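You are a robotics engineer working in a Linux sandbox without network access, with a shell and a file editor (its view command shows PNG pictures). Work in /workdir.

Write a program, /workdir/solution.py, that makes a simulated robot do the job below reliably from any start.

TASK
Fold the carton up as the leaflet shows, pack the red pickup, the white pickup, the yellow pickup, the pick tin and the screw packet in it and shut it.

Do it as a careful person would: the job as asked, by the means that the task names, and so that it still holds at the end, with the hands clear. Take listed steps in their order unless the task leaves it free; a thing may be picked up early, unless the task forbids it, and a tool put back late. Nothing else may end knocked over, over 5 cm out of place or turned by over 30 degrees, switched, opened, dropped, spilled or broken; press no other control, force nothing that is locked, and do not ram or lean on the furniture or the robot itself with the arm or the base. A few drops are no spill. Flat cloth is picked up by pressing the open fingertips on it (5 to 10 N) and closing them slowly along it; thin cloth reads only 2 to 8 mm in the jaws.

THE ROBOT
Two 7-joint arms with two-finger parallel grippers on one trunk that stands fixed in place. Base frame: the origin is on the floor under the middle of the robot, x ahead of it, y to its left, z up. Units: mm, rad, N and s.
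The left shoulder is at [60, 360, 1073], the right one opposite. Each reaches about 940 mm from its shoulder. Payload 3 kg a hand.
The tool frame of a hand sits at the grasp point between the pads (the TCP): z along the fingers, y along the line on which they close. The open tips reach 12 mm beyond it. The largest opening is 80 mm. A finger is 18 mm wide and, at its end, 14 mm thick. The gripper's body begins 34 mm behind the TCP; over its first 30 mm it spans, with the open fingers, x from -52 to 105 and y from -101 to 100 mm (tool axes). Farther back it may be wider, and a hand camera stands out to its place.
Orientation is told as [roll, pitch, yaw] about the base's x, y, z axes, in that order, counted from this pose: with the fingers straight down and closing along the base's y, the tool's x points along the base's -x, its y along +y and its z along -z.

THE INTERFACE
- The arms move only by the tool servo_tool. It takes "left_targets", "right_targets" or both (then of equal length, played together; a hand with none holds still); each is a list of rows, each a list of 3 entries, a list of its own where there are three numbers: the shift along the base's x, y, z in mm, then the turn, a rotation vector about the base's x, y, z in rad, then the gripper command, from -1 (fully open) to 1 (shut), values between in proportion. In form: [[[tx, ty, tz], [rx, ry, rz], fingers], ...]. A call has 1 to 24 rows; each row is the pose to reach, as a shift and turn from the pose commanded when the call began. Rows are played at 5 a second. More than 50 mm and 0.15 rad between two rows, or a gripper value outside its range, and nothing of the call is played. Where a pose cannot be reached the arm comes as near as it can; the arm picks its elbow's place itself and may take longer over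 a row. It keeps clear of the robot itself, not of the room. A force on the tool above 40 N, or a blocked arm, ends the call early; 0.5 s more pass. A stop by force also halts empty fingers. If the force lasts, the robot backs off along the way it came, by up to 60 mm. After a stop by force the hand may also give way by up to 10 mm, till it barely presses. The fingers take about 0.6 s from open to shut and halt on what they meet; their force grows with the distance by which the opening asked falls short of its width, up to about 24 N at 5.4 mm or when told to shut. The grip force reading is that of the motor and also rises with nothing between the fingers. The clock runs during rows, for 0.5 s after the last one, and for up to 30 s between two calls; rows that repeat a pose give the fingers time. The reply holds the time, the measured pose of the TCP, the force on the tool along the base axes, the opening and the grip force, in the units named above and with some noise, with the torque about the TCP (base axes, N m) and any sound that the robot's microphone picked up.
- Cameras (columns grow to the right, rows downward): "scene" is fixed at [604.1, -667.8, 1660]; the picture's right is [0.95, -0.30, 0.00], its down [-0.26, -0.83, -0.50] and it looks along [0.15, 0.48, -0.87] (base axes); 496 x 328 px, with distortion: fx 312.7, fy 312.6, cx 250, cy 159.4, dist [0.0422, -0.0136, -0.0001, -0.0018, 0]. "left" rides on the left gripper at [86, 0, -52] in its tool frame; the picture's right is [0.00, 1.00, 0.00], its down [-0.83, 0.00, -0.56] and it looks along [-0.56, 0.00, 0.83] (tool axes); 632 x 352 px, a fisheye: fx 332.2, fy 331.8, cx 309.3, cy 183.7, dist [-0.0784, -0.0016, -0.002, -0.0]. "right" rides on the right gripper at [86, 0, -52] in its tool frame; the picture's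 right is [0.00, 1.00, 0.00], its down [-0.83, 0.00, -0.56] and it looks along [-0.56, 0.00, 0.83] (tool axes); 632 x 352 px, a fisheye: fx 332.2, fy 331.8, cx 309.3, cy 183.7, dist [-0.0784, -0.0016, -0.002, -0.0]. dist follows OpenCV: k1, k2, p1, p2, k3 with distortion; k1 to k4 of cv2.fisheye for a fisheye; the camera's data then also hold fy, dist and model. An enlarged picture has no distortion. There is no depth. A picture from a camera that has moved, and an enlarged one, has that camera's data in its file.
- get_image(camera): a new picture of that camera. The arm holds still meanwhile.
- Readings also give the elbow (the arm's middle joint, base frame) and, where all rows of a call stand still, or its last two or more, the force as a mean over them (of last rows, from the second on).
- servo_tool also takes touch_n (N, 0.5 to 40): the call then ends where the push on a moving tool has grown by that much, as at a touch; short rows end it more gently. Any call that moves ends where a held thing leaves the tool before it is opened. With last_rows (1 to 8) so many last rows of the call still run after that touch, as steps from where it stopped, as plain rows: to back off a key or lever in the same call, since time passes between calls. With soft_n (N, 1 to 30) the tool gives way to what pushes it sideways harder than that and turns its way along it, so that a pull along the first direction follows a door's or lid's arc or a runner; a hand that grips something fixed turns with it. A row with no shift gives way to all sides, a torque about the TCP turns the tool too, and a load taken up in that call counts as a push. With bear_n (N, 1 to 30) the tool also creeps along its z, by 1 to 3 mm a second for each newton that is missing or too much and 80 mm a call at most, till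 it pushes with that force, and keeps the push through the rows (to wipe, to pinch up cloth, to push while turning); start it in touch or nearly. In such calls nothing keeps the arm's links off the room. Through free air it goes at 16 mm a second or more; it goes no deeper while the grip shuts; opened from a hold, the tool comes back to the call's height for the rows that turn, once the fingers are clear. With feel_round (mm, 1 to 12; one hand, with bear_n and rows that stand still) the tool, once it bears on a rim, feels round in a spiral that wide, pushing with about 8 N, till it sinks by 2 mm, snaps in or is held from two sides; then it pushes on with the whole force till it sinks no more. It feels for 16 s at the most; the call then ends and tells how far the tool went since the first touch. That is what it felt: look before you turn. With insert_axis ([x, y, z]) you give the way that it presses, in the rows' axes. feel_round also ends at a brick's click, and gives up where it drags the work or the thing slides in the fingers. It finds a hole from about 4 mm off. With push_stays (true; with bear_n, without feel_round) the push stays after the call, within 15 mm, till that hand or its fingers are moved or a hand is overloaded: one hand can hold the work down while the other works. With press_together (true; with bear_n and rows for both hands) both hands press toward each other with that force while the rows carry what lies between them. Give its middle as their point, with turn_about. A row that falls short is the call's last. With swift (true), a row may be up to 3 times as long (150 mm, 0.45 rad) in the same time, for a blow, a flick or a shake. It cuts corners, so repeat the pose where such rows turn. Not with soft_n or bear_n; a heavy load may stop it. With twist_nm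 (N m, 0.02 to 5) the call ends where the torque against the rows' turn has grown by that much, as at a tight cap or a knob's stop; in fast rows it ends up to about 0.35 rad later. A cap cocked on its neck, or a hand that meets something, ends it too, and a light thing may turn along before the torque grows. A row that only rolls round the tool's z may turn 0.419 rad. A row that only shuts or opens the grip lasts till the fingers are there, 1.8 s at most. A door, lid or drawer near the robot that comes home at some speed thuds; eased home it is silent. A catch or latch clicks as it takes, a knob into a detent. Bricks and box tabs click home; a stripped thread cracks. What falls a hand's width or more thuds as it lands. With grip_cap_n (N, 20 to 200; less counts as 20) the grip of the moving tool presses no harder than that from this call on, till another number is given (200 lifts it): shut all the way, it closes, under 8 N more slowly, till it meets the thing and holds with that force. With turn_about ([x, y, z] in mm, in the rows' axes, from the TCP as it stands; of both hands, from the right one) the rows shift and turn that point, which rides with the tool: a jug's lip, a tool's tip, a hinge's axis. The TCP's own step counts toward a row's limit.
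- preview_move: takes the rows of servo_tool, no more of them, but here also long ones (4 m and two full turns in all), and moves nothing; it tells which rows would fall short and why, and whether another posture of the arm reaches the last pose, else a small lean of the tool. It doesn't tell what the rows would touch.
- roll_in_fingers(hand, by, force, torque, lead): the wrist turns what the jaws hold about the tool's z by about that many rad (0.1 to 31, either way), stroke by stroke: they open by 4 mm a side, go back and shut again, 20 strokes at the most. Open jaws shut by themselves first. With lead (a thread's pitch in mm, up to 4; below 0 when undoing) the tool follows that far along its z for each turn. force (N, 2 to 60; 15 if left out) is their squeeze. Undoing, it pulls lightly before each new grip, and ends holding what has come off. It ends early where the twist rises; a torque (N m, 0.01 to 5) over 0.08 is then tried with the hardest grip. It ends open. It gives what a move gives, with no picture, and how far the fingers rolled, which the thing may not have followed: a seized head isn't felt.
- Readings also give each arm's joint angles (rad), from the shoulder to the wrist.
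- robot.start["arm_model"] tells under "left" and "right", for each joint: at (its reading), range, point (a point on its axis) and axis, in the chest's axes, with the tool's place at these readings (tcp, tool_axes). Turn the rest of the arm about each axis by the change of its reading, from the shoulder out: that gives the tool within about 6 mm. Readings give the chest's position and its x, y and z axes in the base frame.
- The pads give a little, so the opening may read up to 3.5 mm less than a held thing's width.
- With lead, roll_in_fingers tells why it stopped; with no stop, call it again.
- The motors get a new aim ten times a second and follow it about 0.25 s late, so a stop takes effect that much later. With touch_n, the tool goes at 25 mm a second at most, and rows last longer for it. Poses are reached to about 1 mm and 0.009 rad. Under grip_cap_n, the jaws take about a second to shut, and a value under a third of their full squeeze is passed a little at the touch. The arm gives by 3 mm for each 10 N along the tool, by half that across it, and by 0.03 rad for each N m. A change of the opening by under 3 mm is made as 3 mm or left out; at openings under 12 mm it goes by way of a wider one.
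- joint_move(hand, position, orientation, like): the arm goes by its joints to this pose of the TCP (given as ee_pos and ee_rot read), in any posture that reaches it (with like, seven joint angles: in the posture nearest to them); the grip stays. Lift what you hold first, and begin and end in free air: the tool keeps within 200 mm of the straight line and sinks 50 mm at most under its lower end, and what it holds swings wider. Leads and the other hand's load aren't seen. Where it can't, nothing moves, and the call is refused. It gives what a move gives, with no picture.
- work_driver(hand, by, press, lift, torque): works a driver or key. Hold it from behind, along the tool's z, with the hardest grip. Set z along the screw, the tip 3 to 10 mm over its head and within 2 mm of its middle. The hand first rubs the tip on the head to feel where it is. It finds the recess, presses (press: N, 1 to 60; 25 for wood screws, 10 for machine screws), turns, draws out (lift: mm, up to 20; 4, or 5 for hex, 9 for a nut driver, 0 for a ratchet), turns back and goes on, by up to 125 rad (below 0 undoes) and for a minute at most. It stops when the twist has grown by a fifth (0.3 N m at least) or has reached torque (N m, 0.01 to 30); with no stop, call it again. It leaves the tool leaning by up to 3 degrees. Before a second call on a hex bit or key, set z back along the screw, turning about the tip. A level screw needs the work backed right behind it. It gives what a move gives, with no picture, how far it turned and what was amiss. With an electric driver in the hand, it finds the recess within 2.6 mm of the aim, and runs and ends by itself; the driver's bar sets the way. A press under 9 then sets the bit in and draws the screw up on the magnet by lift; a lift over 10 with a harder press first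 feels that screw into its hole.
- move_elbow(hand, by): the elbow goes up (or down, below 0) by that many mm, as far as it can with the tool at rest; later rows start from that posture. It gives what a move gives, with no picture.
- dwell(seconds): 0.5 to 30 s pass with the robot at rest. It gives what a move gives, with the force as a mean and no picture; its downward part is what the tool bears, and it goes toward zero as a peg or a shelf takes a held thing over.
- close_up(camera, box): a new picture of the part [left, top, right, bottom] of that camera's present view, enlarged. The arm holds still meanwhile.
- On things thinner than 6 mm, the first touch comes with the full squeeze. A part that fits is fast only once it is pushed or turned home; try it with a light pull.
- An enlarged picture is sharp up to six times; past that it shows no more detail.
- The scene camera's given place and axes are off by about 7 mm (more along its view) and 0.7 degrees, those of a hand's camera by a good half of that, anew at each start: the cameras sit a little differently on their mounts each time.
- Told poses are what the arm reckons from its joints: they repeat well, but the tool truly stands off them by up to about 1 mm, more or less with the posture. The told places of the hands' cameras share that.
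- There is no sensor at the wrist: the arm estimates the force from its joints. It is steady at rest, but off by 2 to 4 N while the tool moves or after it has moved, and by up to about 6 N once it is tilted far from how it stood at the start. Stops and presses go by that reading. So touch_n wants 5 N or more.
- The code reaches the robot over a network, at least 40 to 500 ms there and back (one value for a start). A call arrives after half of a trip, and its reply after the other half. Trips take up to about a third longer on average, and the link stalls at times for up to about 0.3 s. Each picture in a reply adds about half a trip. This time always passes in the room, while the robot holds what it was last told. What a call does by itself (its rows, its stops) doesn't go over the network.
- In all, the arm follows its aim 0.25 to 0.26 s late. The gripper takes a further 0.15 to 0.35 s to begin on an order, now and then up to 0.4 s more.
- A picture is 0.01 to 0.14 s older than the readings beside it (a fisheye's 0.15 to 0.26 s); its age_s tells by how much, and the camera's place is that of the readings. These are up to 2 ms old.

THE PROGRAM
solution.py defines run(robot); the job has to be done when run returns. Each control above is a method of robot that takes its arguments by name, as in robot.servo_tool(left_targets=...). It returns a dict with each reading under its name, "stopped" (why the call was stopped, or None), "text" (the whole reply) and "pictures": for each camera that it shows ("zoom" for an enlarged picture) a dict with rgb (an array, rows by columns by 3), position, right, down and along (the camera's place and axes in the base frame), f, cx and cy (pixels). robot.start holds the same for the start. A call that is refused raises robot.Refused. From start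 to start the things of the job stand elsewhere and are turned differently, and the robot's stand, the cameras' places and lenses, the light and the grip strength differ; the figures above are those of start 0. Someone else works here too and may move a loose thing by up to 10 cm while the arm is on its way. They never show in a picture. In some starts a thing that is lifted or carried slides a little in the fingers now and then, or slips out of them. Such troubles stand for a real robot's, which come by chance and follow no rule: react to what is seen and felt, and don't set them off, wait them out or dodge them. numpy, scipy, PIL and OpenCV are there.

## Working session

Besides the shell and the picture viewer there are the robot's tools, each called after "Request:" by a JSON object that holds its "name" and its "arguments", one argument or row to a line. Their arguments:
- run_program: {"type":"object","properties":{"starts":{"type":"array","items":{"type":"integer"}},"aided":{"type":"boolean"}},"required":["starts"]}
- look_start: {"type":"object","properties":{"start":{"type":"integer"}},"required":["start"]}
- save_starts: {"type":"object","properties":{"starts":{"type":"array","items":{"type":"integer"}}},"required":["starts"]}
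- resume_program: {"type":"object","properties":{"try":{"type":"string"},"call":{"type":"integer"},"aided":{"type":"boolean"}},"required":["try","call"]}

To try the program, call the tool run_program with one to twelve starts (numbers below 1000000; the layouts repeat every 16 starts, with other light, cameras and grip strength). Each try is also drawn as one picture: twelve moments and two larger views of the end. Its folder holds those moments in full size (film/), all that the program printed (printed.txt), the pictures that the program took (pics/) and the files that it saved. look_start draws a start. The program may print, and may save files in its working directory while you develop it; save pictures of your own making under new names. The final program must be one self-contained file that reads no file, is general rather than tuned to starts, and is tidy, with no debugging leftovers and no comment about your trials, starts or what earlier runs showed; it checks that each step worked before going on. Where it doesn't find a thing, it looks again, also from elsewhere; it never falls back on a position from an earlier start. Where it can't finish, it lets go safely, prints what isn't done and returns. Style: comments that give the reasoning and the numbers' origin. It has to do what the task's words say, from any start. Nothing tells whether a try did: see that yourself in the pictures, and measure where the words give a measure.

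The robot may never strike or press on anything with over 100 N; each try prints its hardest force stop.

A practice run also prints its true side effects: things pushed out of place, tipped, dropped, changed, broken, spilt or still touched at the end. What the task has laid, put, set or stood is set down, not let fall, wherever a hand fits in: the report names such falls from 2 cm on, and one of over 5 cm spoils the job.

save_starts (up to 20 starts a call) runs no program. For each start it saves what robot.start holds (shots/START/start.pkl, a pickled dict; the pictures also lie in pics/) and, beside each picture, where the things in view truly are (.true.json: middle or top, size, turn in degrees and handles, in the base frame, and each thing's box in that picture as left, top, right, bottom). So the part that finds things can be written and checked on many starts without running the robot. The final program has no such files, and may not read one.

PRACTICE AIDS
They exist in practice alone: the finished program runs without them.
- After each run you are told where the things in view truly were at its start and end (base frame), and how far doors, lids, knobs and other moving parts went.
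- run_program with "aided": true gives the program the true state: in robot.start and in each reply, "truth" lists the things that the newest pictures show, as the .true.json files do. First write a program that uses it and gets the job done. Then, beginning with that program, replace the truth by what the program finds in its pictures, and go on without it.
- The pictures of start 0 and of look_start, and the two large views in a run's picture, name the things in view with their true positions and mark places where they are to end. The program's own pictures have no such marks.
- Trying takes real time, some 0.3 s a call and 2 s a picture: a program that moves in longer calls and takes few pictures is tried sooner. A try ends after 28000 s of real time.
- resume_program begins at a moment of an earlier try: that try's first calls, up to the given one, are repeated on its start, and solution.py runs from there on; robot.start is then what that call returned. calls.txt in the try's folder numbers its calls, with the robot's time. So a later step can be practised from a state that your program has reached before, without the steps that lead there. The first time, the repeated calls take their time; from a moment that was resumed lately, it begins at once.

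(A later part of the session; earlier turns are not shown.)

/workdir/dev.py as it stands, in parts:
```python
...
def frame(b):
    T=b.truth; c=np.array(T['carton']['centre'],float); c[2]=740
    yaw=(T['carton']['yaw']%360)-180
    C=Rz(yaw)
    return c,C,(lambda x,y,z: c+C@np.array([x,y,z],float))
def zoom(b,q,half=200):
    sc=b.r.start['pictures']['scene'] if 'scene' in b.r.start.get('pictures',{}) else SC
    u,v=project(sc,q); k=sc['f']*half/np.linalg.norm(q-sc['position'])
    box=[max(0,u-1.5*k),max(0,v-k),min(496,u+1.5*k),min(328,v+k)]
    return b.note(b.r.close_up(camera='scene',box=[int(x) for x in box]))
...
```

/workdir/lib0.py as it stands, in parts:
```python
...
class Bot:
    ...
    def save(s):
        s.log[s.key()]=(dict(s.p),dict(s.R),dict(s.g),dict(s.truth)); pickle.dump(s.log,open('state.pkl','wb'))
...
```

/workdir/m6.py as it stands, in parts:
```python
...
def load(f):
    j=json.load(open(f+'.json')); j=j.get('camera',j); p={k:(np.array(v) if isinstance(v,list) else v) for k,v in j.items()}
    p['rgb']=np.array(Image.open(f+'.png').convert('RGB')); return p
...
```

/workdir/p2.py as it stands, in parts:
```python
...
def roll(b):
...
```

Request:
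{"name": "run_program", "arguments": {
  "starts": [15,6,11,2],
  "aided": true
}}

```text
start 15: the program ran to its end; ended at 36 s after 20 calls; force stops 0; side effects: none; picture: runs/058_start15/film.png
truly, at the start (base frame, mm): carton middle [699.0, -320.0, 741.0], turned 163.0 degrees; red pickup middle [829.0, 22.0, 758.0], turned -86.0 degrees; carton inside top [699.0, -321.0, 743.0], turned 163.0 degrees; white pickup middle [771.0, 15.0, 758.0], turned -95.0 degrees; yellow pickup middle [713.0, 7.0, 758.0], turned -88.0 degrees; pick tin middle [640.0, 54.0, 757.0], turned -80.0 degrees; screw packet middle [639.0, -26.0, 757.0], turned -96.0 degrees; grey t-shirt middle [715.0, 306.0, 781.0], its own corners (two of the hem, then the upper outer ends) [[579.0, 350.0, 742.0], [715.0, 324.0, 741.0], [629.0, 229.0, 743.0], [645.0, 384.0, 741.0]], the middle of its top edge [854.0, 297.0, 749.0], 13% lying open; packing board middle [724.0, 13.0, 744.0], turned -90.0 degrees; carton right back ear middle [560.0, -393.0, 741.0], turned to 0.0 degrees (shut 90.0, open 0.0); carton right side middle [593.0, -287.0, 741.0], turned to 0.0 degrees (shut 90.0, open 0.0); carton right lid wing middle [538.0, -501.0, 741.0], turned to 0.0 degrees (shut 90.0, open 0.0); carton right front ear middle [626.0, -179.0, 741.0], turned to -0.0 degrees (shut 90.0, open 0.0); carton back wall middle [666.0, -426.0, 741.0], turned to -0.0 degrees (shut 90.0, open 0.0); carton inner wall middle [748.0, -160.0, 741.0], turned to 0.0 degrees (shut 90.0, open 0.0); carton lid middle [635.0, -527.0, 741.0], turned to -0.0 degrees (shut 90.0, open 0.0)
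truly, at the end (base frame, mm): carton middle [699.0, -320.0, 741.0], turned 163.0 degrees; red pickup middle [829.0, 22.0, 758.0], turned -86.0 degrees; carton inside top [699.0, -321.0, 743.0], turned 163.0 degrees; white pickup middle [771.0, 15.0, 758.0], turned -95.0 degrees; yellow pickup middle [713.0, 7.0, 758.0], turned -88.0 degrees; pick tin middle [640.0, 54.0, 757.0], turned -80.0 degrees; screw packet middle [639.0, -26.0, 757.0], turned -96.0 degrees; packing board middle [724.0, 13.0, 744.0], turned -90.0 degrees; grey t-shirt middle [715.0, 306.0, 781.0], its own corners (two of the hem, then the upper outer ends) [[579.0, 350.0, 742.0], [715.0, 324.0, 741.0], [629.0, 229.0, 743.0], [645.0, 384.0, 741.0]], the middle of its top edge [854.0, 297.0, 749.0], 13% lying open; carton right lid wing middle [538.0, -501.0, 741.0], turned to 0.0 degrees (shut 90.0, open 0.0); carton right back ear middle [560.0, -393.0, 741.0], turned to 0.0 degrees (shut 90.0, open 0.0); carton lid middle [635.0, -527.0, 741.0], turned to -0.0 degrees (shut 90.0, open 0.0); carton back wall middle [666.0, -426.0, 741.0], turned to -0.0 degrees (shut 90.0, open 0.0); carton lid flap middle [605.0, -624.0, 741.0], turned to 0.0 degrees (shut 90.0, open 0.0); carton left lid wing middle [731.0, -560.0, 741.0], turned to 0.0 degrees (shut 90.0, open 0.0); carton right side middle [593.0, -287.0, 741.0], turned to 0.0 degrees (shut 90.0, open 0.0)
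truly, parts that move: carton right back ear turns from 90 (shut) to 0 (open) degrees: 0 at the start, 0 to 0 on the way, 0 at the end; carton right side turns from 90 (shut) to 0 (open) degrees: 0 at the start, 0 to 0 on the way, 0 at the end; carton right lid wing turns from 90 (shut) to 0 (open) degrees: 0 at the start, 0 to 0 on the way, 0 at the end; carton right front ear turns from 90 (shut) to 0 (open) degrees: -0 at the start, -0 to -0 on the way, -0 at the end; carton back wall turns from 90 (shut) to 0 (open) degrees: -0 at the start, -0 to -0 on the way, -0 at the end; carton inner wall turns from 90 (shut) to 0 (open) degrees: 0 at the start, 0 to 0 on the way, 0 at the end; carton lid turns from 90 (shut) to 0 (open) degrees: -0 at the start, -0 to -0 on the way, -0 at the end; carton front wall turns from 90 (shut) to 0 (open) degrees: -0 at the start, -0 to -0 on the way, -0 at the end
NO STATE

start 6: the program ran to its end; ended at 39 s after 20 calls; force stops 0; side effects: none; picture: runs/058_start6/film.png
truly, at the start (base frame, mm): carton middle [697.0, -191.0, 741.0], turned -150.0 degrees; red pickup middle [822.0, 212.0, 758.0], turned -70.0 degrees; carton inside top [697.0, -192.0, 743.0], turned -150.0 degrees; white pickup middle [769.0, 189.0, 758.0], turned -79.0 degrees; yellow pickup middle [715.0, 165.0, 758.0], turned -72.0 degrees; pick tin middle [631.0, 190.0, 757.0], turned -64.0 degrees; screw packet middle [653.0, 113.0, 757.0], turned -80.0 degrees; carton right side middle [601.0, -247.0, 741.0], turned to 0.0 degrees (shut 90.0, open 0.0); carton right back ear middle [657.0, -342.0, 741.0], turned to 0.0 degrees (shut 90.0, open 0.0); carton back wall middle [753.0, -287.0, 741.0], turned to -0.0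 degrees (shut 90.0, open 0.0); carton right front ear middle [544.0, -150.0, 741.0], turned to -0.0 degrees (shut 90.0, open 0.0); carton right lid wing middle [721.0, -432.0, 741.0], turned to 0.0 degrees (shut 90.0, open 0.0); carton front wall middle [640.0, -95.0, 741.0], turned to -0.0 degrees (shut 90.0, open 0.0); carton lid middle [806.0, -378.0, 741.0], turned to 0.0 degrees (shut 90.0, open 0.0); carton wall top middle [626.0, -71.0, 741.0], turned to -0.0 degrees (shut 90.0, open 0.0); carton left side middle [792.0, -134.0, 741.0], turned to 0.0 degrees (shut 90.0, open 0.0)
truly, at the end (base frame, mm): carton middle [697.0, -191.0, 741.0], turned -150.0 degrees; red pickup middle [822.0, 212.0, 758.0], turned -70.0 degrees; carton inside top [697.0, -192.0, 743.0], turned -150.0 degrees; white pickup middle [769.0, 189.0, 758.0], turned -79.0 degrees; yellow pickup middle [715.0, 165.0, 758.0], turned -72.0 degrees; pick tin middle [631.0, 190.0, 757.0], turned -64.0 degrees; screw packet middle [653.0, 113.0, 757.0], turned -80.0 degrees; packing board middle [724.0, 174.0, 744.0], turned -74.0 degrees; carton left front ear middle [735.0, -38.0, 741.0], turned to -0.0 degrees (shut 90.0, open 0.0); carton inner wall middle [612.0, -47.0, 741.0], turned to -0.0 degrees (shut 90.0, open 0.0); carton wall top middle [626.0, -71.0, 741.0], turned to -0.0 degrees (shut 90.0, open 0.0); carton right lid wing middle [721.0, -432.0, 741.0], turned to 0.0 degrees (shut 90.0, open 0.0); carton right back ear middle [657.0, -342.0, 741.0], turned to 0.0 degrees (shut 90.0, open 0.0); carton front wall middle [640.0, -95.0, 741.0], turned to -0.0 degrees (shut 90.0, open 0.0); carton left side middle [792.0, -134.0, 741.0], turned to 0.0 degrees (shut 90.0, open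 0.0); carton right side middle [601.0, -247.0, 741.0], turned to 0.0 degrees (shut 90.0, open 0.0)
truly, parts that move: carton right side turns from 90 (shut) to 0 (open) degrees: 0 at the start, 0 to 0 on the way, 0 at the end; carton right back ear turns from 90 (shut) to 0 (open) degrees: 0 at the start, 0 to 0 on the way, 0 at the end; carton back wall turns from 90 (shut) to 0 (open) degrees: -0 at the start, -0 to -0 on the way, -0 at the end; carton right front ear turns from 90 (shut) to 0 (open) degrees: -0 at the start, -0 to -0 on the way, -0 at the end; carton right lid wing turns from 90 (shut) to 0 (open) degrees: 0 at the start, 0 to 0 on the way, 0 at the end; carton front wall turns from 90 (shut) to 0 (open) degrees: -0 at the start, -0 to -0 on the way, -0 at the end; carton lid turns from 90 (shut) to 0 (open) degrees: 0 at the start, 0 to 0 on the way, 0 at the end; carton wall top turns from 90 (shut) to 0 (open) degrees: -0 at the start, -0 to -0 on the way, -0 at the end
NO STATE

start 11: the program ran to its end; ended at 33 s after 20 calls; force stops 0; side effects: none; picture: runs/058_start11/film.png
truly, at the start (base frame, mm): carton middle [758.0, -253.0, 741.0], turned 165.0 degrees; red pickup middle [610.0, 125.0, 758.0], turned 77.0 degrees; carton inside top [758.0, -255.0, 743.0], turned 165.0 degrees; white pickup middle [668.0, 116.0, 758.0], turned 68.0 degrees; yellow pickup middle [725.0, 106.0, 758.0], turned 75.0 degrees; pick tin middle [782.0, 40.0, 757.0], turned 83.0 degrees; screw packet middle [806.0, 117.0, 757.0], turned 67.0 degrees; carton right side middle [650.0, -225.0, 741.0], turned to 0.0 degrees (shut 90.0, open 0.0); grey t-shirt middle [715.0, 356.0, 781.0], its own corners (two of the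 hem, then the upper outer ends) [[579.0, 400.0, 742.0], [715.0, 374.0, 741.0], [629.0, 279.0, 743.0], [645.0, 434.0, 741.0]], the middle of its top edge [854.0, 347.0, 749.0], 13% lying open; carton right front ear middle [679.0, -116.0, 741.0], turned to -0.0 degrees (shut 90.0, open 0.0); carton right back ear middle [623.0, -332.0, 741.0], turned to 0.0 degrees (shut 90.0, open 0.0); packing board middle [713.0, 104.0, 744.0], turned 73.0 degrees; carton front wall middle [786.0, -145.0, 741.0], turned to -0.0 degrees (shut 90.0, open 0.0); carton wall top middle [793.0, -118.0, 741.0], turned to -0.0 degrees (shut 90.0, open 0.0); carton back wall middle [730.0, -361.0, 741.0], turned to -0.0 degrees (shut 90.0, open 0.0); carton inner wall middle [800.0, -92.0, 741.0], turned to -0.0 degrees (shut 90.0, open 0.0)
truly, at the end (base frame, mm): carton middle [758.0, -253.0, 741.0], turned 165.0 degrees; red pickup middle [610.0, 125.0, 758.0], turned 77.0 degrees; carton inside top [758.0, -255.0, 743.0], turned 165.0 degrees; white pickup middle [668.0, 116.0, 758.0], turned 68.0 degrees; yellow pickup middle [725.0, 106.0, 758.0], turned 75.0 degrees; pick tin middle [782.0, 40.0, 757.0], turned 83.0 degrees; screw packet middle [806.0, 117.0, 757.0], turned 67.0 degrees; packing board middle [713.0, 104.0, 744.0], turned 73.0 degrees; carton right lid wing middle [604.0, -441.0, 741.0], turned to 0.0 degrees (shut 90.0, open 0.0); grey t-shirt middle [715.0, 356.0, 781.0], its own corners (two of the hem, then the upper outer ends) [[579.0, 400.0, 742.0], [715.0, 374.0, 741.0], [629.0, 279.0, 743.0], [645.0, 434.0, 741.0]], the middle of its top edge [854.0, 347.0, 749.0], 13% lying open; carton lid flap middle [677.0, -561.0, 741.0], turned to 0.0 degrees (shut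 90.0, open 0.0); carton lid middle [703.0, -463.0, 741.0], turned to 0.0 degrees (shut 90.0, open 0.0); carton right back ear middle [623.0, -332.0, 741.0], turned to 0.0 degrees (shut 90.0, open 0.0); carton inner wall middle [800.0, -92.0, 741.0], turned to -0.0 degrees (shut 90.0, open 0.0); carton right front ear middle [679.0, -116.0, 741.0], turned to -0.0 degrees (shut 90.0, open 0.0); carton back wall middle [730.0, -361.0, 741.0], turned to -0.0 degrees (shut 90.0, open 0.0)
truly, parts that move: carton right side turns from 90 (shut) to 0 (open) degrees: 0 at the start, 0 to 0 on the way, 0 at the end; carton right front ear turns from 90 (shut) to 0 (open) degrees: -0 at the start, -0 to -0 on the way, -0 at the end; carton right back ear turns from 90 (shut) to 0 (open) degrees: 0 at the start, 0 to 0 on the way, 0 at the end; carton front wall turns from 90 (shut) to 0 (open) degrees: -0 at the start, -0 to -0 on the way, -0 at the end; carton wall top turns from 90 (shut) to 0 (open) degrees: -0 at the start, -0 to -0 on the way, -0 at the end; carton back wall turns from 90 (shut) to 0 (open) degrees: -0 at the start, -0 to -0 on the way, -0 at the end; carton inner wall turns from 90 (shut) to 0 (open) degrees: -0 at the start, -0 to -0 on the way, -0 at the end; carton right lid wing turns from 90 (shut) to 0 (open) degrees: 0 at the start, 0 to 0 on the way, 0 at the end
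NO STATE

start 2: the program ran to its end; ended at 34 s after 20 calls; force stops 0; side effects: none; picture: runs/058_start2/film.png
truly, at the start (base frame, mm): carton middle [692.0, -173.0, 741.0], turned -158.0 degrees; red pickup middle [610.0, 202.0, 758.0], turned 90.0 degrees; carton inside top [692.0, -175.0, 743.0], turned -158.0 degrees; white pickup middle [668.0, 206.0, 758.0], turned 81.0 degrees; yellow pickup middle [726.0, 210.0, 758.0], turned 88.0 degrees; pick tin middle [797.0, 158.0, 757.0], turned 96.0 degrees; screw packet middle [803.0, 238.0, 757.0], turned 80.0 degrees; carton right side middle [589.0, -215.0, 741.0], turned to 0.0 degrees (shut 90.0, open 0.0); carton right front ear middle [547.0, -111.0, 741.0], turned to -0.0 degrees (shut 90.0, open 0.0); carton front wall middle [650.0, -70.0, 741.0], turned to -0.0 degrees (shut 90.0, open 0.0); carton wall top middle [639.0, -44.0, 741.0], turned to -0.0 degrees (shut 90.0, open 0.0); grey t-shirt middle [715.0, 456.0, 781.0], its own corners (two of the hem, then the upper outer ends) [[579.0, 500.0, 742.0], [715.0, 474.0, 741.0], [629.0, 379.0, 743.0], [645.0, 535.0, 741.0]], the middle of its top edge [854.0, 447.0, 749.0], 13% lying open; carton inner wall middle [629.0, -19.0, 741.0], turned to -0.0 degrees (shut 90.0, open 0.0); carton right back ear middle [631.0, -318.0, 741.0], turned to 0.0 degrees (shut 90.0, open 0.0); carton back wall middle [734.0, -277.0, 741.0], turned to -0.0 degrees (shut 90.0, open 0.0); packing board middle [715.0, 204.0, 744.0], turned 86.0 degrees
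truly, at the end (base frame, mm): carton middle [692.0, -173.0, 741.0], turned -158.0 degrees; red pickup middle [610.0, 202.0, 758.0], turned 90.0 degrees; carton inside top [692.0, -175.0, 743.0], turned -158.0 degrees; white pickup middle [668.0, 206.0, 758.0], turned 81.0 degrees; yellow pickup middle [726.0, 210.0, 758.0], turned 88.0 degrees; pick tin middle [797.0, 158.0, 757.0], turned 96.0 degrees; screw packet middle [803.0, 238.0, 757.0], turned 80.0 degrees; packing board middle [715.0, 204.0, 744.0], turned 86.0 degrees; carton left front ear middle [752.0, -27.0, 741.0], turned to -0.0 degrees (shut 90.0, open 0.0); carton inner wall middle [629.0, -19.0, 741.0], turned to -0.0 degrees (shut 90.0, open 0.0); carton wall top middle [639.0, -44.0, 741.0], turned to -0.0 degrees (shut 90.0, open 0.0); carton right lid wing middle [681.0, -416.0, 741.0], turned to 0.0 degrees (shut 90.0, open 0.0); carton front wall middle [650.0, -70.0, 741.0], turned to -0.0 degrees (shut 90.0, open 0.0); carton right back ear middle [631.0, -318.0, 741.0], turned to 0.0 degrees (shut 90.0, open 0.0); carton left side middle [795.0, -132.0, 741.0], turned to 0.0 degrees (shut 90.0, open 0.0); carton lid middle [773.0, -375.0, 741.0], turned to 0.0 degrees (shut 90.0, open 0.0)
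truly, parts that move: carton right side turns from 90 (shut) to 0 (open) degrees: 0 at the start, 0 to 0 on the way, 0 at the end; carton right front ear turns from 90 (shut) to 0 (open) degrees: -0 at the start, -0 to -0 on the way, -0 at the end; carton front wall turns from 90 (shut) to 0 (open) degrees: -0 at the start, -0 to -0 on the way, -0 at the end; carton wall top turns from 90 (shut) to 0 (open) degrees: -0 at the start, -0 to -0 on the way, -0 at the end; carton inner wall turns from 90 (shut) to 0 (open) degrees: -0 at the start, -0 to -0 on the way, -0 at the end; carton right back ear turns from 90 (shut) to 0 (open) degrees: 0 at the start, 0 to 0 on the way, 0 at the end; carton back wall turns from 90 (shut) to 0 (open) degrees: -0 at the start, -0 to -0 on the way, -0 at the end; carton left side turns from 90 (shut) to 0 (open) degrees: 0 at the start, 0 to 0 on the way, 0 at the end
NO STATE
```

```bash
cd /workdir; ls runs | tail -4; ls -la --time-style=full-iso runs/*/data.pkl
```

```text
058_start11
058_start15
058_start2
058_start6
-rw-r--r-- 1 agent agent 6056881 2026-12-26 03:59:28.175952665 +0000 runs/058_start11/data.pkl
-rw-r--r-- 1 agent agent 6056796 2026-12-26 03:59:27.759952650 +0000 runs/058_start15/data.pkl
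-rw-r--r-- 1 agent agent 6057005 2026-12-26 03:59:28.534873829 +0000 runs/058_start2/data.pkl
-rw-r--r-- 1 agent agent 6055887 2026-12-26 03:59:31.815952798 +0000 runs/058_start6/data.pkl
```

```bash
cd /workdir; python3 mont.py runs/058_start15 '*' : 3 .8
```

```text
runs/058_start15 9
```

View /workdir/v/a.png

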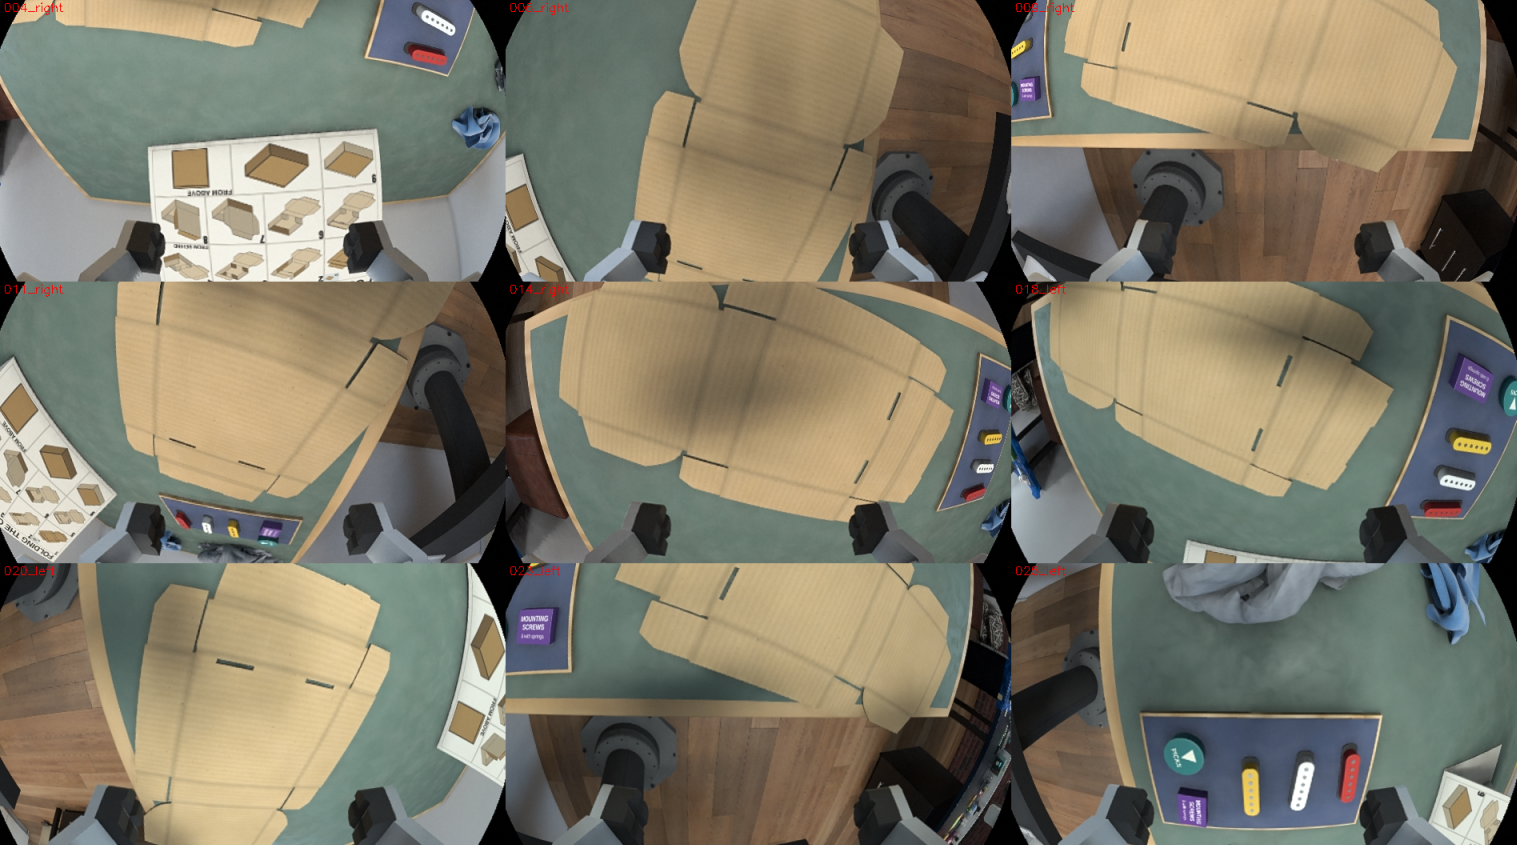

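```bash
mkdir -p /workdir/src; cd /workdir/src; cat > a_base.py <<'E'
"""Folds the roll-end mailer as the leaflet shows, packs five things in it and shuts it.

Units are mm, degrees and N. The carton frame has its origin under the middle of the base, +y toward
the front wall (the one that rolls over), -y toward the lid and z up. The carton is worked with its
front toward the left arm, so "near" is its side at -x and "far" its side at +x.
"""
import math

import cv2
import numpy as np
from scipy.spatial.transform import Rotation

LEFT, RIGHT = 'left', 'right'
EX, EY, UP = np.eye(3)


class Trouble(Exception):
    """A step did not work out; the message says how."""


# ---------------------------------------------------------------- geometry

def vec(*parts):
    return np.array(parts, float)


def unit(v):
    return v / np.linalg.norm(v, axis=-1, keepdims=True)


def sin(angle):
    return math.sin(math.radians(angle))


def cos(angle):
    return math.cos(math.radians(angle))


def turn(rotation_vector):
    """The rotation matrix of a rotation vector whose length is in degrees."""
    return cv2.Rodrigues(np.radians(rotation_vector))[0]


def between(a, b):
    """The rotation vector (rad, base axes) that takes the axes a to the axes b."""
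    return Rotation.from_matrix(b @ a.T).as_rotvec()


def swing(start, toward, angle):
    """The direction `start`, turned by `angle` toward the direction at right angles to it."""
    return start * cos(angle) + toward * sin(angle)


def wrap(angle, period=360):
    return (angle + period / 2) % period - period / 2

E
cat > b_model.py <<'E'

# ---------------------------------------------------------------- the carton

CARD = 3.0          # thickness; this and the outlines were measured on enlarged pictures of the blank
HALF = 86.5         # middle of the base to each of its creases
WALL = 49.5         # a wall, crease to crease
LID = 162.0
WING = 40.0
FLAP = 42.0
NEAR, FAR = -1, 1


def blank_panels():
    """name -> (parent, a point of its crease, the way out from the crease, outline), as the blank lies flat."""
    def mirrored(*points):
        return list(points) + [(-x, y) for x, y in points[::-1]]

    panels = {
        'base': (None, None, None, mirrored((86.5, -86.5), (86.5, 86.5))),
        'front': ('base', (0, 86.5), (0, 1), mirrored((86.5, 86.5), (86.5, 136))),
        'top': ('front', (0, 136), (0, 1), mirrored((83, 136), (83, 142))),
        'inner': ('top', (0, 142), (0, 1),
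                  mirrored((83, 142), (80.5, 189), (66, 189), (66, 192), (30, 192), (30, 189))),
        'back': ('base', (0, -86.5), (0, -1), mirrored((86.5, -136), (86.5, -86.5))),
        'lid': ('back', (0, -136), (0, -1), mirrored((82, -298), (82, -136))),
        'flap': ('lid', (0, -298), (0, -1), mirrored((66, -340), (76, -298)))}
    for s in (NEAR, FAR):
        def sided(*points):
            return [(s * x, y) for x, y in points][::s]

        panels['side', s] = ('base', (s * 86.5, 0), (s, 0),
                             sided((86.5, -83), (135.5, -83), (135.5, 83), (86.5, 83)))
        panels['front ear', s] = (('side', s), (0, 83), (0, 1),
                                  sided((89, 83), (133.5, 83), (133.5, 122), (124, 141), (89, 141)))
        panels['back ear', s] = (('side', s), (0, -83), (0, -1),
                                 sided((89, -141), (124, -141), (133.5, -122), (133.5, -83), (89, -83)))
        panels['wing', s] = ('lid', (s * 82, 0), (s, 0),
                             sided((82, -292), (122, -277), (122, -188), (101, -155), (92, -146), (82, -143)))
    return panels


PANELS = blank_panels()
CREASES = [name for name in PANELS if name != 'base']


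def panel_map():
    """Which panel each half millimetre of the flat blank belongs to (-1: none), from (-150, -350) on."""
    labels = np.full((1120, 600), -1, np.int32)
    for i, (*_, outline) in enumerate(PANELS.values()):
        cv2.fillPoly(labels, [np.int32((vec(*outline) + (150, 350)) * 2)], i)
    return labels


def outline_samples(step=6):
    """Points along all panels' edges: the panel's number, the point and the way out of the panel."""
    rows = []
    for i, (*_, outline) in enumerate(PANELS.values()):
        for a, b in zip(vec(*outline), np.roll(outline, -1, 0)):
            length = np.linalg.norm(b - a)
            count = int((length - 2) / step)
            dx, dy = (b - a) / length
            rows += [(i, *(a + (b - a) * (k + 1) / (count + 1)), CARD / 2, dy, -dx, 0) for k in range(count)]
    rows = np.array(rows)
    return rows[:, 0].astype(int), rows[:, 1:4], rows[:, 4:]


PANEL_MAP = panel_map()
EDGE_PANEL, EDGE_POINT, EDGE_OUT = outline_samples()


class Carton(dict):
    """Where the carton is ('x', 'y', 'z', 'yaw') and how far each crease is folded."""

    @classmethod
    def flat(cls, x, y, z, yaw):
        return cls(dict.fromkeys(CREASES, 0.0), x=x, y=y, z=z, yaw=yaw)

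    def changed(self, changes):
        return Carton({**self, **changes})

    @property
    def axes(self):
        return turn(UP * self['yaw'])

    def place(self, x, y, z):
        """A point of the carton frame, in the base frame."""
        return vec(self['x'], self['y'], self['z']) + self.axes @ vec(x, y, z)

    def frames(self):
        """For each panel, the rotation and the shift that take its flat points to the base frame."""
        done = {}
        for name, (parent, crease, out, _) in PANELS.items():
            if parent is None:
                done[name] = self.axes, self.place(0, 0, 0)
            else:
                axes, shift = done[parent]
                pivot = vec(*crease, CARD / 2)
                fold = turn(vec(out[1], -out[0], 0) * self[name])
                done[name] = axes @ fold, shift + axes @ (pivot - fold @ pivot)
        return np.array([f[0] for f in done.values()]), np.array([f[1] for f in done.values()])

    def first_hit(self, eye, targets):
        """Which share of the way from the eye to each target is free of card (inf: all of it and beyond)."""
        nearest = np.full(len(targets), np.inf)
        for i, (axes, shift) in enumerate(zip(*self.frames())):
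            start, way = (eye - shift) @ axes, (targets - eye) @ axes
            share = (CARD / 2 - start[2]) / np.where(way[:, 2] == 0, 1e-9, way[:, 2])
            cell = np.clip((start[:2] + share[:, None] * way[:, :2] + (150, 350)) * 2, 0, (599, 1119)).astype(int)
            hit = (PANEL_MAP[cell[:, 1], cell[:, 0]] == i) & (share > 0)
            nearest[hit] = np.minimum(nearest, share)[hit]
        return nearest

E
cd ..; cat > t3.py <<'E'
import pickle,glob,numpy as np,cv2
for f in sorted(glob.glob('runs/058*/data.pkl')):
    D=pickle.load(open(f,'rb'))
    for i in (4,5):
        rgb=cv2.GaussianBlur(D[i][1]['rgb'].astype(np.float32),(0,0),1); R,G,B=rgb.transpose(2,0,1); ok=rgb.sum(2)>60
        u=((R-G)/(R+G+1))[ok]; v=((B-G)/(B+G+1))[ok]
        a=u<-.03; b=(u>.03)&(u<.13)
        print(f[5:16],i,'mat u',np.percentile(u[a],[10,50,90]).round(3),'v',np.percentile(v[a],[10,50,90]).round(3),'card u',np.percentile(u[b],[10,50,90]).round(3),'v',np.percentile(v[b],[10,50,90]).round(3))
for s in range(16):
    P=pickle.load(open(f'shots/{s}/start.pkl','rb'))['pictures']; o=[]
    for h in('right','left'):
        rgb=cv2.GaussianBlur(P[h]['rgb'].astype(np.float32),(0,0),1); R,G,B=rgb.transpose(2,0,1); ok=rgb.sum(2)>60
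        u=((R-G)/(R+G+1))[ok]; H,e=np.histogram(u,np.arange(-.25,.25,.005)); c=e[:-1]+.0025
        o+=[c[c<-.03][H[c<-.03].argmax()].round(3),c[c>.04][H[c>.04].argmax()].round(3)]
    print(s,*o,end=' | ')
E
python3 t3.py
```

```text
058_start11 4 mat u [-0.061 -0.052 -0.04 ] v [-0.048 -0.044 -0.03 ] card u [0.082 0.092 0.095] v [-0.154 -0.145 -0.119]
058_start11 5 mat u [-0.061 -0.05  -0.037] v [-0.065 -0.06   0.048] card u [0.044 0.092 0.096] v [-0.17  -0.155 -0.054]
058_start15 4 mat u [-0.081 -0.072 -0.051] v [-0.048 -0.041  0.021] card u [0.067 0.074 0.078] v [-0.15  -0.143 -0.125]
058_start15 5 mat u [-0.1   -0.089 -0.049] v [-0.044 -0.033  0.115] card u [0.049 0.056 0.059] v [-0.145 -0.137 -0.124]
058_start2/ 4 mat u [-0.056 -0.049 -0.04 ] v [-0.045 -0.041 -0.029] card u [0.047 0.09  0.094] v [-0.147 -0.139 -0.102]
058_start2/ 5 mat u [-0.056 -0.044 -0.035] v [-0.01  -0.004  0.02 ] card u [0.055 0.087 0.098] v [-0.107 -0.1   -0.002]
058_start6/ 4 mat u [-0.067 -0.059 -0.049] v [-0.037 -0.033 -0.023] card u [0.081 0.086 0.091] v [-0.143 -0.135 -0.12 ]
058_start6/ 5 mat u [-0.068 -0.058 -0.04 ] v [-0.042 -0.036  0.115] card u [0.066 0.082 0.091] v [-0.14  -0.133 -0.092]
0 -0.072 0.108 -0.072 0.058 | 1 -0.062 0.073 -0.052 0.093 | 2 -0.042 0.088 -0.047 0.093 | 3 -0.062 0.068 -0.062 0.078 | 4 -0.037 0.103 -0.047 0.088 | 5 -0.032 0.118 -0.042 0.088 | 6 -0.062 0.083 -0.057 0.083 | 7 -0.042 0.143 -0.047 0.093 | 8 -0.082 0.068 -0.082 0.068 | 9 -0.047 0.053 -0.052 0.083 | 10 -0.057 0.078 -0.052 0.083 | 11 -0.052 0.093 -0.047 0.093 | 12 -0.077 0.043 -0.047 0.083 | 13 -0.077 0.083 -0.057 0.048 | 14 -0.052 0.048 -0.052 0.078 | 15 -0.067 0.053 -0.087 0.058 | 
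```

```bash
cd /workdir/src; cat > c_vision.py <<'E'

# ---------------------------------------------------------------- seeing

MOUNT = ('x', 'y', 'z', 'roll', 'pitch', 'yaw')
CARD_REDNESS = 0.14     # (R-G)/(R+G) of card less that of the green mat, in light and shade alike


def tints(rgb):
    """Red against green and blue against green; as ratios they don't change in shadows."""
    red, green, blue = np.moveaxis(rgb, -1, 0)
    return np.stack([(red - green) / (red + green + 4), (blue - green) / (blue + green + 4)], -1)


def mat_tint(rgb):
    """The commonest greenish tint of a picture of the table: the mat, with this camera's colour cast."""
    smooth = cv2.blur(rgb.astype(np.float32), (7, 7))
    tint = tints(smooth)[smooth.sum(2) > 90]
    tint = tint[(tint[:, 0] < 0) & (tint[:, 1] < 0.04)]
    if len(tint) < 2000:
        raise Trouble('the green mat is not in view')
    counts, bounds = np.histogram(tint[:, 0], 40, (-0.2, 0))
    return np.median(tint[abs(tint[:, 0] - bounds[counts.argmax()]) < 0.015], 0)


def sample(image, pixels):
    """The image's values at these pixels (any shape by 2), interpolated; 0 outside."""
    pixels = np.clip(pixels, -9, 9999).astype(np.float32)
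    grid = pixels.reshape(len(pixels), -1, 2)
    values = cv2.remap(image, grid[..., 0], grid[..., 1], cv2.INTER_LINEAR)
    return values.reshape(pixels.shape[:-1] + image.shape[2:])


class View:
    """A picture of a hand's camera. `mount` is how that camera sits off its told place, in tool axes."""

    def __init__(self, picture, hand, tool_axes, mount, mat):
        self.picture, self.hand, self.tool_axes, self.mount = picture, hand, tool_axes, mount
        self.rgb = cv2.GaussianBlur(picture['rgb'].astype(np.float32), (0, 0), 0.7)
        self.tint = (tints(self.rgb) - mat).astype(np.float32)
        self.redness = self.tint[..., 0] / CARD_REDNESS         # 0 on the mat, 1 on card
        self.light = np.log(self.rgb.sum(2) + 30)
        rows, columns = np.indices(self.light.shape)
        inside = np.hypot(columns - picture['cx'], rows - picture['cy']) < 0.9 * picture['f']  # the lens's circle
        inside[:3] = inside[-3:] = inside[:, :3] = inside[:, -3:] = False
        self.valid = inside.astype(np.float32)

    def camera(self):
        shift, twist = np.split(vec(*(self.mount[name] for name in MOUNT)), 2)
        told = np.array([self.picture[name] for name in ('right', 'down', 'along')]).T
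        return self.picture['position'] + self.tool_axes @ shift, turn(self.tool_axes @ twist) @ told

    def project(self, points):
        """The pixels of these points, by the cv2.fisheye model."""
        eye, axes = self.camera()
        local = (points - eye) @ axes
        aside = np.maximum(np.hypot(local[..., 0], local[..., 1]), 1e-9)
        angle = np.minimum(np.arctan2(aside, local[..., 2]), 1.5)
        spread = angle * np.polyval([*self.picture['dist'][::-1], 1], angle ** 2) / aside
        focal = vec(self.picture['f'], self.picture['fy'])
        return local[..., :2] * spread[..., None] * focal + (self.picture['cx'], self.picture['cy'])

    def cardness(self, points):
        """1 where the picture shows card at these points, -1 on the mat, 0 for grey and outside the picture."""
        pixels = self.project(points)
        return np.clip(3 * sample(self.redness, pixels) - 1.5, -1, 1) * sample(self.valid, pixels)

    def shows_mat(self, points):
        """Which points show the bare mat, and which lie in the picture at all."""
        pixels = self.project(points)
        tint = sample(cv2.blur(self.tint, (3, 3)), pixels)
        return np.linalg.norm(tint, axis=-1) < 0.045, sample(self.valid, pixels) > 0.99


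def table_grid(x, y, z, step):
    """Points of a level plane; rows go with y and columns with x."""
    xs, ys = np.meshgrid(np.arange(*x, step), np.arange(*y, step))
    return np.stack([xs, ys, np.full_like(xs, z, float)], -1)


def search_carton(view, carton, yaws, reach):
    """Slide and turn the carton's outline over a top view of the table; the best place and its score (1 at most)."""
    step = 4.0
    origin = carton.place(0, 0, CARD)
    patch = table_grid((-400, 401), (-400, 401), 0, step) + origin
    covered = np.isfinite(carton.first_hit(view.camera()[0], patch.reshape(-1, 3))).reshape(patch.shape[:2])
    rim = (cv2.dilate(covered.astype(np.uint8), np.ones((13, 13))) > 0) & ~covered
    # The rim counts as much as the inside, so that the wooden floor, red like card all over, scores nothing.
    pattern = (covered / covered.sum() - rim / rim.sum()).astype(np.float32) / 2
    span = 400 + step * round(reach / step)
    top = view.cardness(table_grid((-span, span + 1), (-span, span + 1), 0, step) + origin)
    best = (-1, carton)
    for yaw in yaws:
        turned = cv2.warpAffine(pattern, cv2.getRotationMatrix2D((100, 100), -float(yaw), 1), pattern.shape)
        _, score, _, (column, row) = cv2.minMaxLoc(cv2.matchTemplate(top, turned, cv2.TM_CCORR))
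        if score > best[0]:
            best = score, carton.changed({'x': carton['x'] + column * step + 400 - span,
                                          'y': carton['y'] + row * step + 400 - span,
                                          'yaw': wrap(carton['yaw'] + yaw)})
    return best[1], best[0]


class Edges:
    """The edges that the carton should show in a view, and where the picture has them."""

    def __init__(self, view, carton):
        self.view = view
        eye = view.camera()[0]
        axes, shifts = carton.frames()
        axes, shifts = axes[EDGE_PANEL], shifts[EDGE_PANEL]
        middle = np.einsum('nij,nj->ni', axes, EDGE_POINT) + shifts
        out, face, sight = np.einsum('nij,nj->ni', axes, EDGE_OUT), axes[..., 2], unit(eye - middle)
        # Of the two long corners of a cut edge, the outline is the one that lies farther out as seen from here.
        depth = -np.sign((out * sight).sum(1) * (face * sight).sum(1)) * CARD / 2
        point = middle + face * depth[:, None]
        along = np.cross(face, out)
        aside = unit(np.cross(along, sight))
        aside *= np.sign((aside * (out + face * depth[:, None] * 0.1)).sum(1))[:, None]
        distance = np.linalg.norm(eye - middle, axis=1)
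        before, behind = np.split((carton.first_hit(eye, np.vstack([middle, point + 3 * aside])) - 1)
                                  * np.tile(distance, 2), 2)
        pixel = view.project(point)
        tangent = unit(view.project(point + along) - pixel + 1e-9)
        normal = tangent[:, ::-1] * (1, -1)
        normal *= np.sign((normal * (view.project(point + aside) - pixel)).sum(1))[:, None]
        # Keep what isn't hidden and has either the table or clearly more distant card behind it.
        keep = ((before > -5) & (behind > 8) & (sample(view.valid, pixel) > 0.99)
                & (abs((along * sight).sum(1)) < 0.95))
        self.panel, self.point = EDGE_PANEL[keep], (EDGE_POINT + UP * depth[:, None])[keep]
        self.pixel, self.normal, self.tangent = pixel[keep], normal[keep], tangent[keep]
        self.outline = np.isinf(behind[keep])

    def strengths(self, offsets):
        """How much like an edge the picture is at these offsets (pixels) along each normal, about 0 to 1."""
        if not len(self.panel):
            return np.zeros((0, len(offsets)))
        line = self.pixel[:, None] + self.normal[:, None] * offsets[:, None]
        line = line[:, :, None] + self.tangent[:, None, None] * vec(-2, 0, 2)[:, None]
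        across = 1.5 * self.normal[:, None, None]

        def drop(image):
            return (sample(image, line - across) - sample(image, line + across)).mean(2)

        # Against the table the change of tint is sure; against other card there is only the change of shade.
        shade = np.minimum(abs(drop(self.view.light)) * 3, 1.5)
        strength = np.where(self.outline[:, None], drop(self.view.redness), 0.5 * shade)
        return strength * (sample(self.view.valid, line).min(2) > 0.99)

    def find(self, reach):
        """Look up to `reach` pixels to both sides for the picture's edge; near ones are preferred."""
        offsets = np.arange(-reach - 1, reach + 1.1, 0.5)
        strength = self.strengths(offsets)
        peak = np.zeros_like(strength)
        peak[:, 1:-1] = strength[:, 1:-1] * (strength[:, 1:-1] >= np.maximum(strength[:, :-2], strength[:, 2:]))
        at = (peak * np.exp(-0.5 * (offsets / reach) ** 2)).argmax(1)
        height = peak[np.arange(len(at)), at]
        top = np.maximum(strength - 0.6 * height[:, None], 0) * (abs(offsets - offsets[at, None]) <= 2)
        self.offset = (top * offsets).sum(1) / (top.sum(1) + 1e-9)
        self.weight = np.clip((height - 0.15) * 2.5, 0, 1) * np.where(self.outline, 1, 0.3)

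    def misfit(self, frames):
        """How far (pixels) the edges of a carton with these panel frames lie off the found ones."""
        axes, shifts = frames
        point = np.einsum('nij,nj->ni', axes[self.panel], self.point) + shifts[self.panel]
        return ((self.view.project(point) - self.pixel) * self.normal).sum(1) - self.offset


def fit_carton(views, carton, spreads, mounts=(), reaches=(14, 8, 4, 3)):
    """Fit the carton to its edges in the views.

    `spreads` names the values that may change, each with how far off it is likely to be. The camera mounts
    in `mounts` are fitted too, in place. Returns the carton and the share of its outline that was found.
    """
    carton = Carton(carton)
    free = [(carton, name, carton[name], spread) for name, spread in spreads.items()]
    free += [(mount, name, 0, spread) for mount in mounts
             for name, spread in zip(MOUNT, (4, 4, 4, 0.5, 0.5, 0.5))]    # the mounts' stated errors
    stiffness = np.array([spread ** -2.0 for *_, spread in free])

    def misfit():
        frames = carton.frames()
        return np.concatenate([e.misfit(frames) for e in edges])

    for reach in reaches:
        edges = [Edges(view, carton) for view in views]
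        for e in edges:
            e.find(reach)
        weight = np.concatenate([e.weight for e in edges])
        now, slopes = misfit(), []
        for owner, name, *_ in free:
            owner[name] += 0.05
            slopes.append((misfit() - now) / 0.05)
            owner[name] -= 0.05
        slopes = np.array(slopes).T
        off_prior = np.array([owner[name] - prior for owner, name, prior, _ in free])
        change = np.zeros(len(free))
        for scale in np.linspace(reach, reach / 5, 6):      # wrong matches lose their weight step by step
            trust = weight / (1 + ((now + slopes @ change) / scale) ** 2) ** 2
            change = -np.linalg.solve(slopes.T * trust @ slopes + np.diag(stiffness),
                                      slopes.T @ (trust * now) + stiffness * off_prior)
        for (owner, name, *_), step in zip(free, change):
            owner[name] += step
    found = ((abs(misfit()) < 2) & (weight > 0.2))[np.concatenate([e.outline for e in edges])]
    return carton, found.sum() / max(len(found), 30)


def scan_crease(views, carton, crease, angles):
    """The angle, of those given, at which the edges of this crease's panels match the views best."""
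    moved = {crease}
    for name, (parent, *_) in PANELS.items():
        if parent in moved:
            moved.add(name)
    numbers = [i for i, name in enumerate(PANELS) if name in moved]
    scores = []
    for angle in angles:
        score = 0
        for view in views:
            edges = Edges(view, carton.changed({crease: angle}))
            strength = np.minimum(edges.strengths(vec(-2, -1, 0, 1, 2)).max(1), 0.5)
            score += (strength - 0.12)[np.isin(edges.panel, numbers)].sum()     # grain alone gives up to 0.12
        scores.append(score)
    return float(angles[int(np.argmax(scores))])

E
cd ..; cat > dv.py <<'E'
"""dev helpers for the vision"""
import pickle,glob,time,sys,numpy as np,cv2
from PIL import Image
exec(''.join(open(f).read() for f in sorted(glob.glob('/workdir/src/[a-c]_*.py'))))
R0=np.diag([-1.,1,-1])
def rot_of(rpy): return Rotation.from_euler('xyz',rpy).as_matrix()@R0
def draw(view,carton,tag=''):
    im=cv2.resize(view.picture['rgb'],None,fx=2,fy=2,interpolation=cv2.INTER_CUBIC); e=Edges(view,carton); e.find(3)
    for p,w,o,ol in zip(e.pixel,e.weight,e.offset,e.outline):
        cv2.circle(im,(int(p[0]*2+1),int(p[1]*2+1)),2,((0,0,255) if ol else (0,200,255)) if w>.06 and abs(o)<2 else (255,0,0),-1)
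    cv2.putText(im,tag,(6,24),0,.8,(255,0,255),2); return im
def sheet(ims,cols=2,scale=.6,out='/workdir/v/a.png'):
    ims=list(ims)
    while len(ims)%cols: ims.append(ims[0]*0)
    m=np.vstack([np.hstack(ims[i:i+cols]) for i in range(0,len(ims),cols)])
    Image.fromarray(cv2.resize(m,None,fx=scale,fy=scale,interpolation=cv2.INTER_AREA)).save(out)
E
cat > t3.py <<'E'
from dv import *
for f in sorted(glob.glob('runs/058*/data.pkl')):
    D=pickle.load(open(f,'rb')); M={h:dict.fromkeys(MOUNT,0.) for h in(LEFT,RIGHT)}; mat={RIGHT:mat_tint(D[4][1]['rgb']),LEFT:mat_tint(D[5][1]['rgb'])}
    V=[View(p,h,rot_of(r[h+'_ee_rot']),M[h],mat[h]) for h,p,r,T in D]; T=D[-1][3]['carton']; t=time.time()
    c,s=search_carton(V[4],Carton.flat(750,-200,740,0),np.arange(-180,180,4),260); print(f[5:16],T['centre'],wrap(T['yaw']-180),'search',c['x'],c['y'],c['yaw'],round(s,2),round(time.time()-t,2))
    sp=dict(x=50,y=50,z=20,yaw=10); t=time.time()
    c,q=fit_carton([V[4]],c,sp); P=lambda c:' '.join('%.2f'%c[k] for k in sp); print('   one',P(c),round(q,2),round(time.time()-t,2))
    for h,idx in((RIGHT,[1,2,3,4]),(LEFT,[5,6,7])):
        t=time.time(); c2,q=fit_carton([V[i] for i in idx],c,sp,[M[h]],(20,12,6,3,3)); print('   ',h,P(c2),round(q,2),'mount',' '.join('%.2f'%v for v in M[h].values()),round(time.time()-t,2))
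        for i in idx:
            c3,q=fit_carton([V[i]],c2,dict(x=50,y=50,yaw=10)); print('       ',' '.join('%.2f'%(c3[k]-c2[k]) for k in('x','y','yaw')),round(q,2),end='')
        print()
sheet([draw(V[i],c2) for i in (4,5)],2,.6)
E
python3 t3.py
```

```text
058_start11 [758.0, -253.0, 741.0] -15.0 search 766.0 -248.0 -12.0 0.61 0.32
   one 758.38 -256.15 751.38 -14.46 0.94 0.03
    right 758.39 -251.88 741.39 -14.61 0.9 mount -2.24 6.59 9.37 0.27 0.07 0.05 0.13
        0.35 0.09 -0.28 0.72        -0.23 -0.17 -0.14 0.95        0.01 -0.23 -0.11 0.96        0.07 0.13 0.26 0.91
    left 757.15 -251.89 746.17 -14.92 0.95 mount -0.63 1.85 -1.34 0.09 0.10 0.37 0.11
        0.00 -0.16 0.14 0.95        -0.08 -0.40 -0.18 0.95        0.04 0.39 0.05 0.96
058_start15 [699.0, -320.0, 741.0] -17.0 search 702.0 -312.0 -16.0 0.73 0.31
   one 701.80 -312.70 739.39 -17.28 0.89 0.03
    right 699.53 -318.35 740.85 -16.85 0.73 mount 2.14 -3.41 -1.02 0.39 -0.07 -0.29 0.13
        -0.02 0.04 0.11 0.52        -0.11 -0.08 -0.05 0.63        -0.12 -0.21 -0.25 0.83        0.02 0.10 0.05 0.89
    left 700.91 -315.81 750.64 -16.72 0.78 mount -9.39 1.46 2.37 -0.05 0.03 -0.36 0.1
        -0.05 0.06 0.11 0.96        -0.35 -0.91 -0.24 0.77        0.11 0.32 0.02 0.66
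058_start2/ [692.0, -173.0, 741.0] 22.0 search 694.0 -172.0 20.0 0.72 0.31
   one 688.67 -171.64 733.44 21.87 0.89 0.03
    right 690.83 -172.06 741.79 22.05 0.8 mount 0.58 0.24 -7.75 0.08 -0.26 -0.15 0.13
        0.01 -0.51 0.21 0.72        -0.01 -0.03 -0.09 0.76        0.24 -0.60 0.13 0.81        -0.05 0.13 0.00 0.88
    left 690.18 -173.41 741.23 21.91 0.8 mount 4.49 -1.83 -1.54 -0.25 0.01 -0.04 0.11
        -0.03 -0.04 0.02 0.88        0.08 -0.02 0.08 0.72        -0.01 0.04 -0.03 0.79
058_start6/ [697.0, -191.0, 741.0] 30.0 search 702.0 -188.0 28.0 0.73 0.33
   one 698.16 -191.32 739.05 30.04 0.88 0.03
    right 695.73 -188.97 741.27 30.50 0.83 mount 2.63 1.85 -1.74 0.04 -0.05 -0.41 0.14
        -0.17 -0.14 0.23 0.78        0.17 -0.17 -0.13 0.82        0.01 -0.13 0.13 0.84        -0.02 -0.01 -0.07 0.88
    left 694.62 -190.22 742.76 30.05 0.79 mount -2.68 4.05 -1.44 -0.49 -0.12 0.29 0.12
        -0.01 -0.04 0.02 0.87        0.23 -0.26 0.12 0.72        0.08 0.11 -0.13 0.74
```

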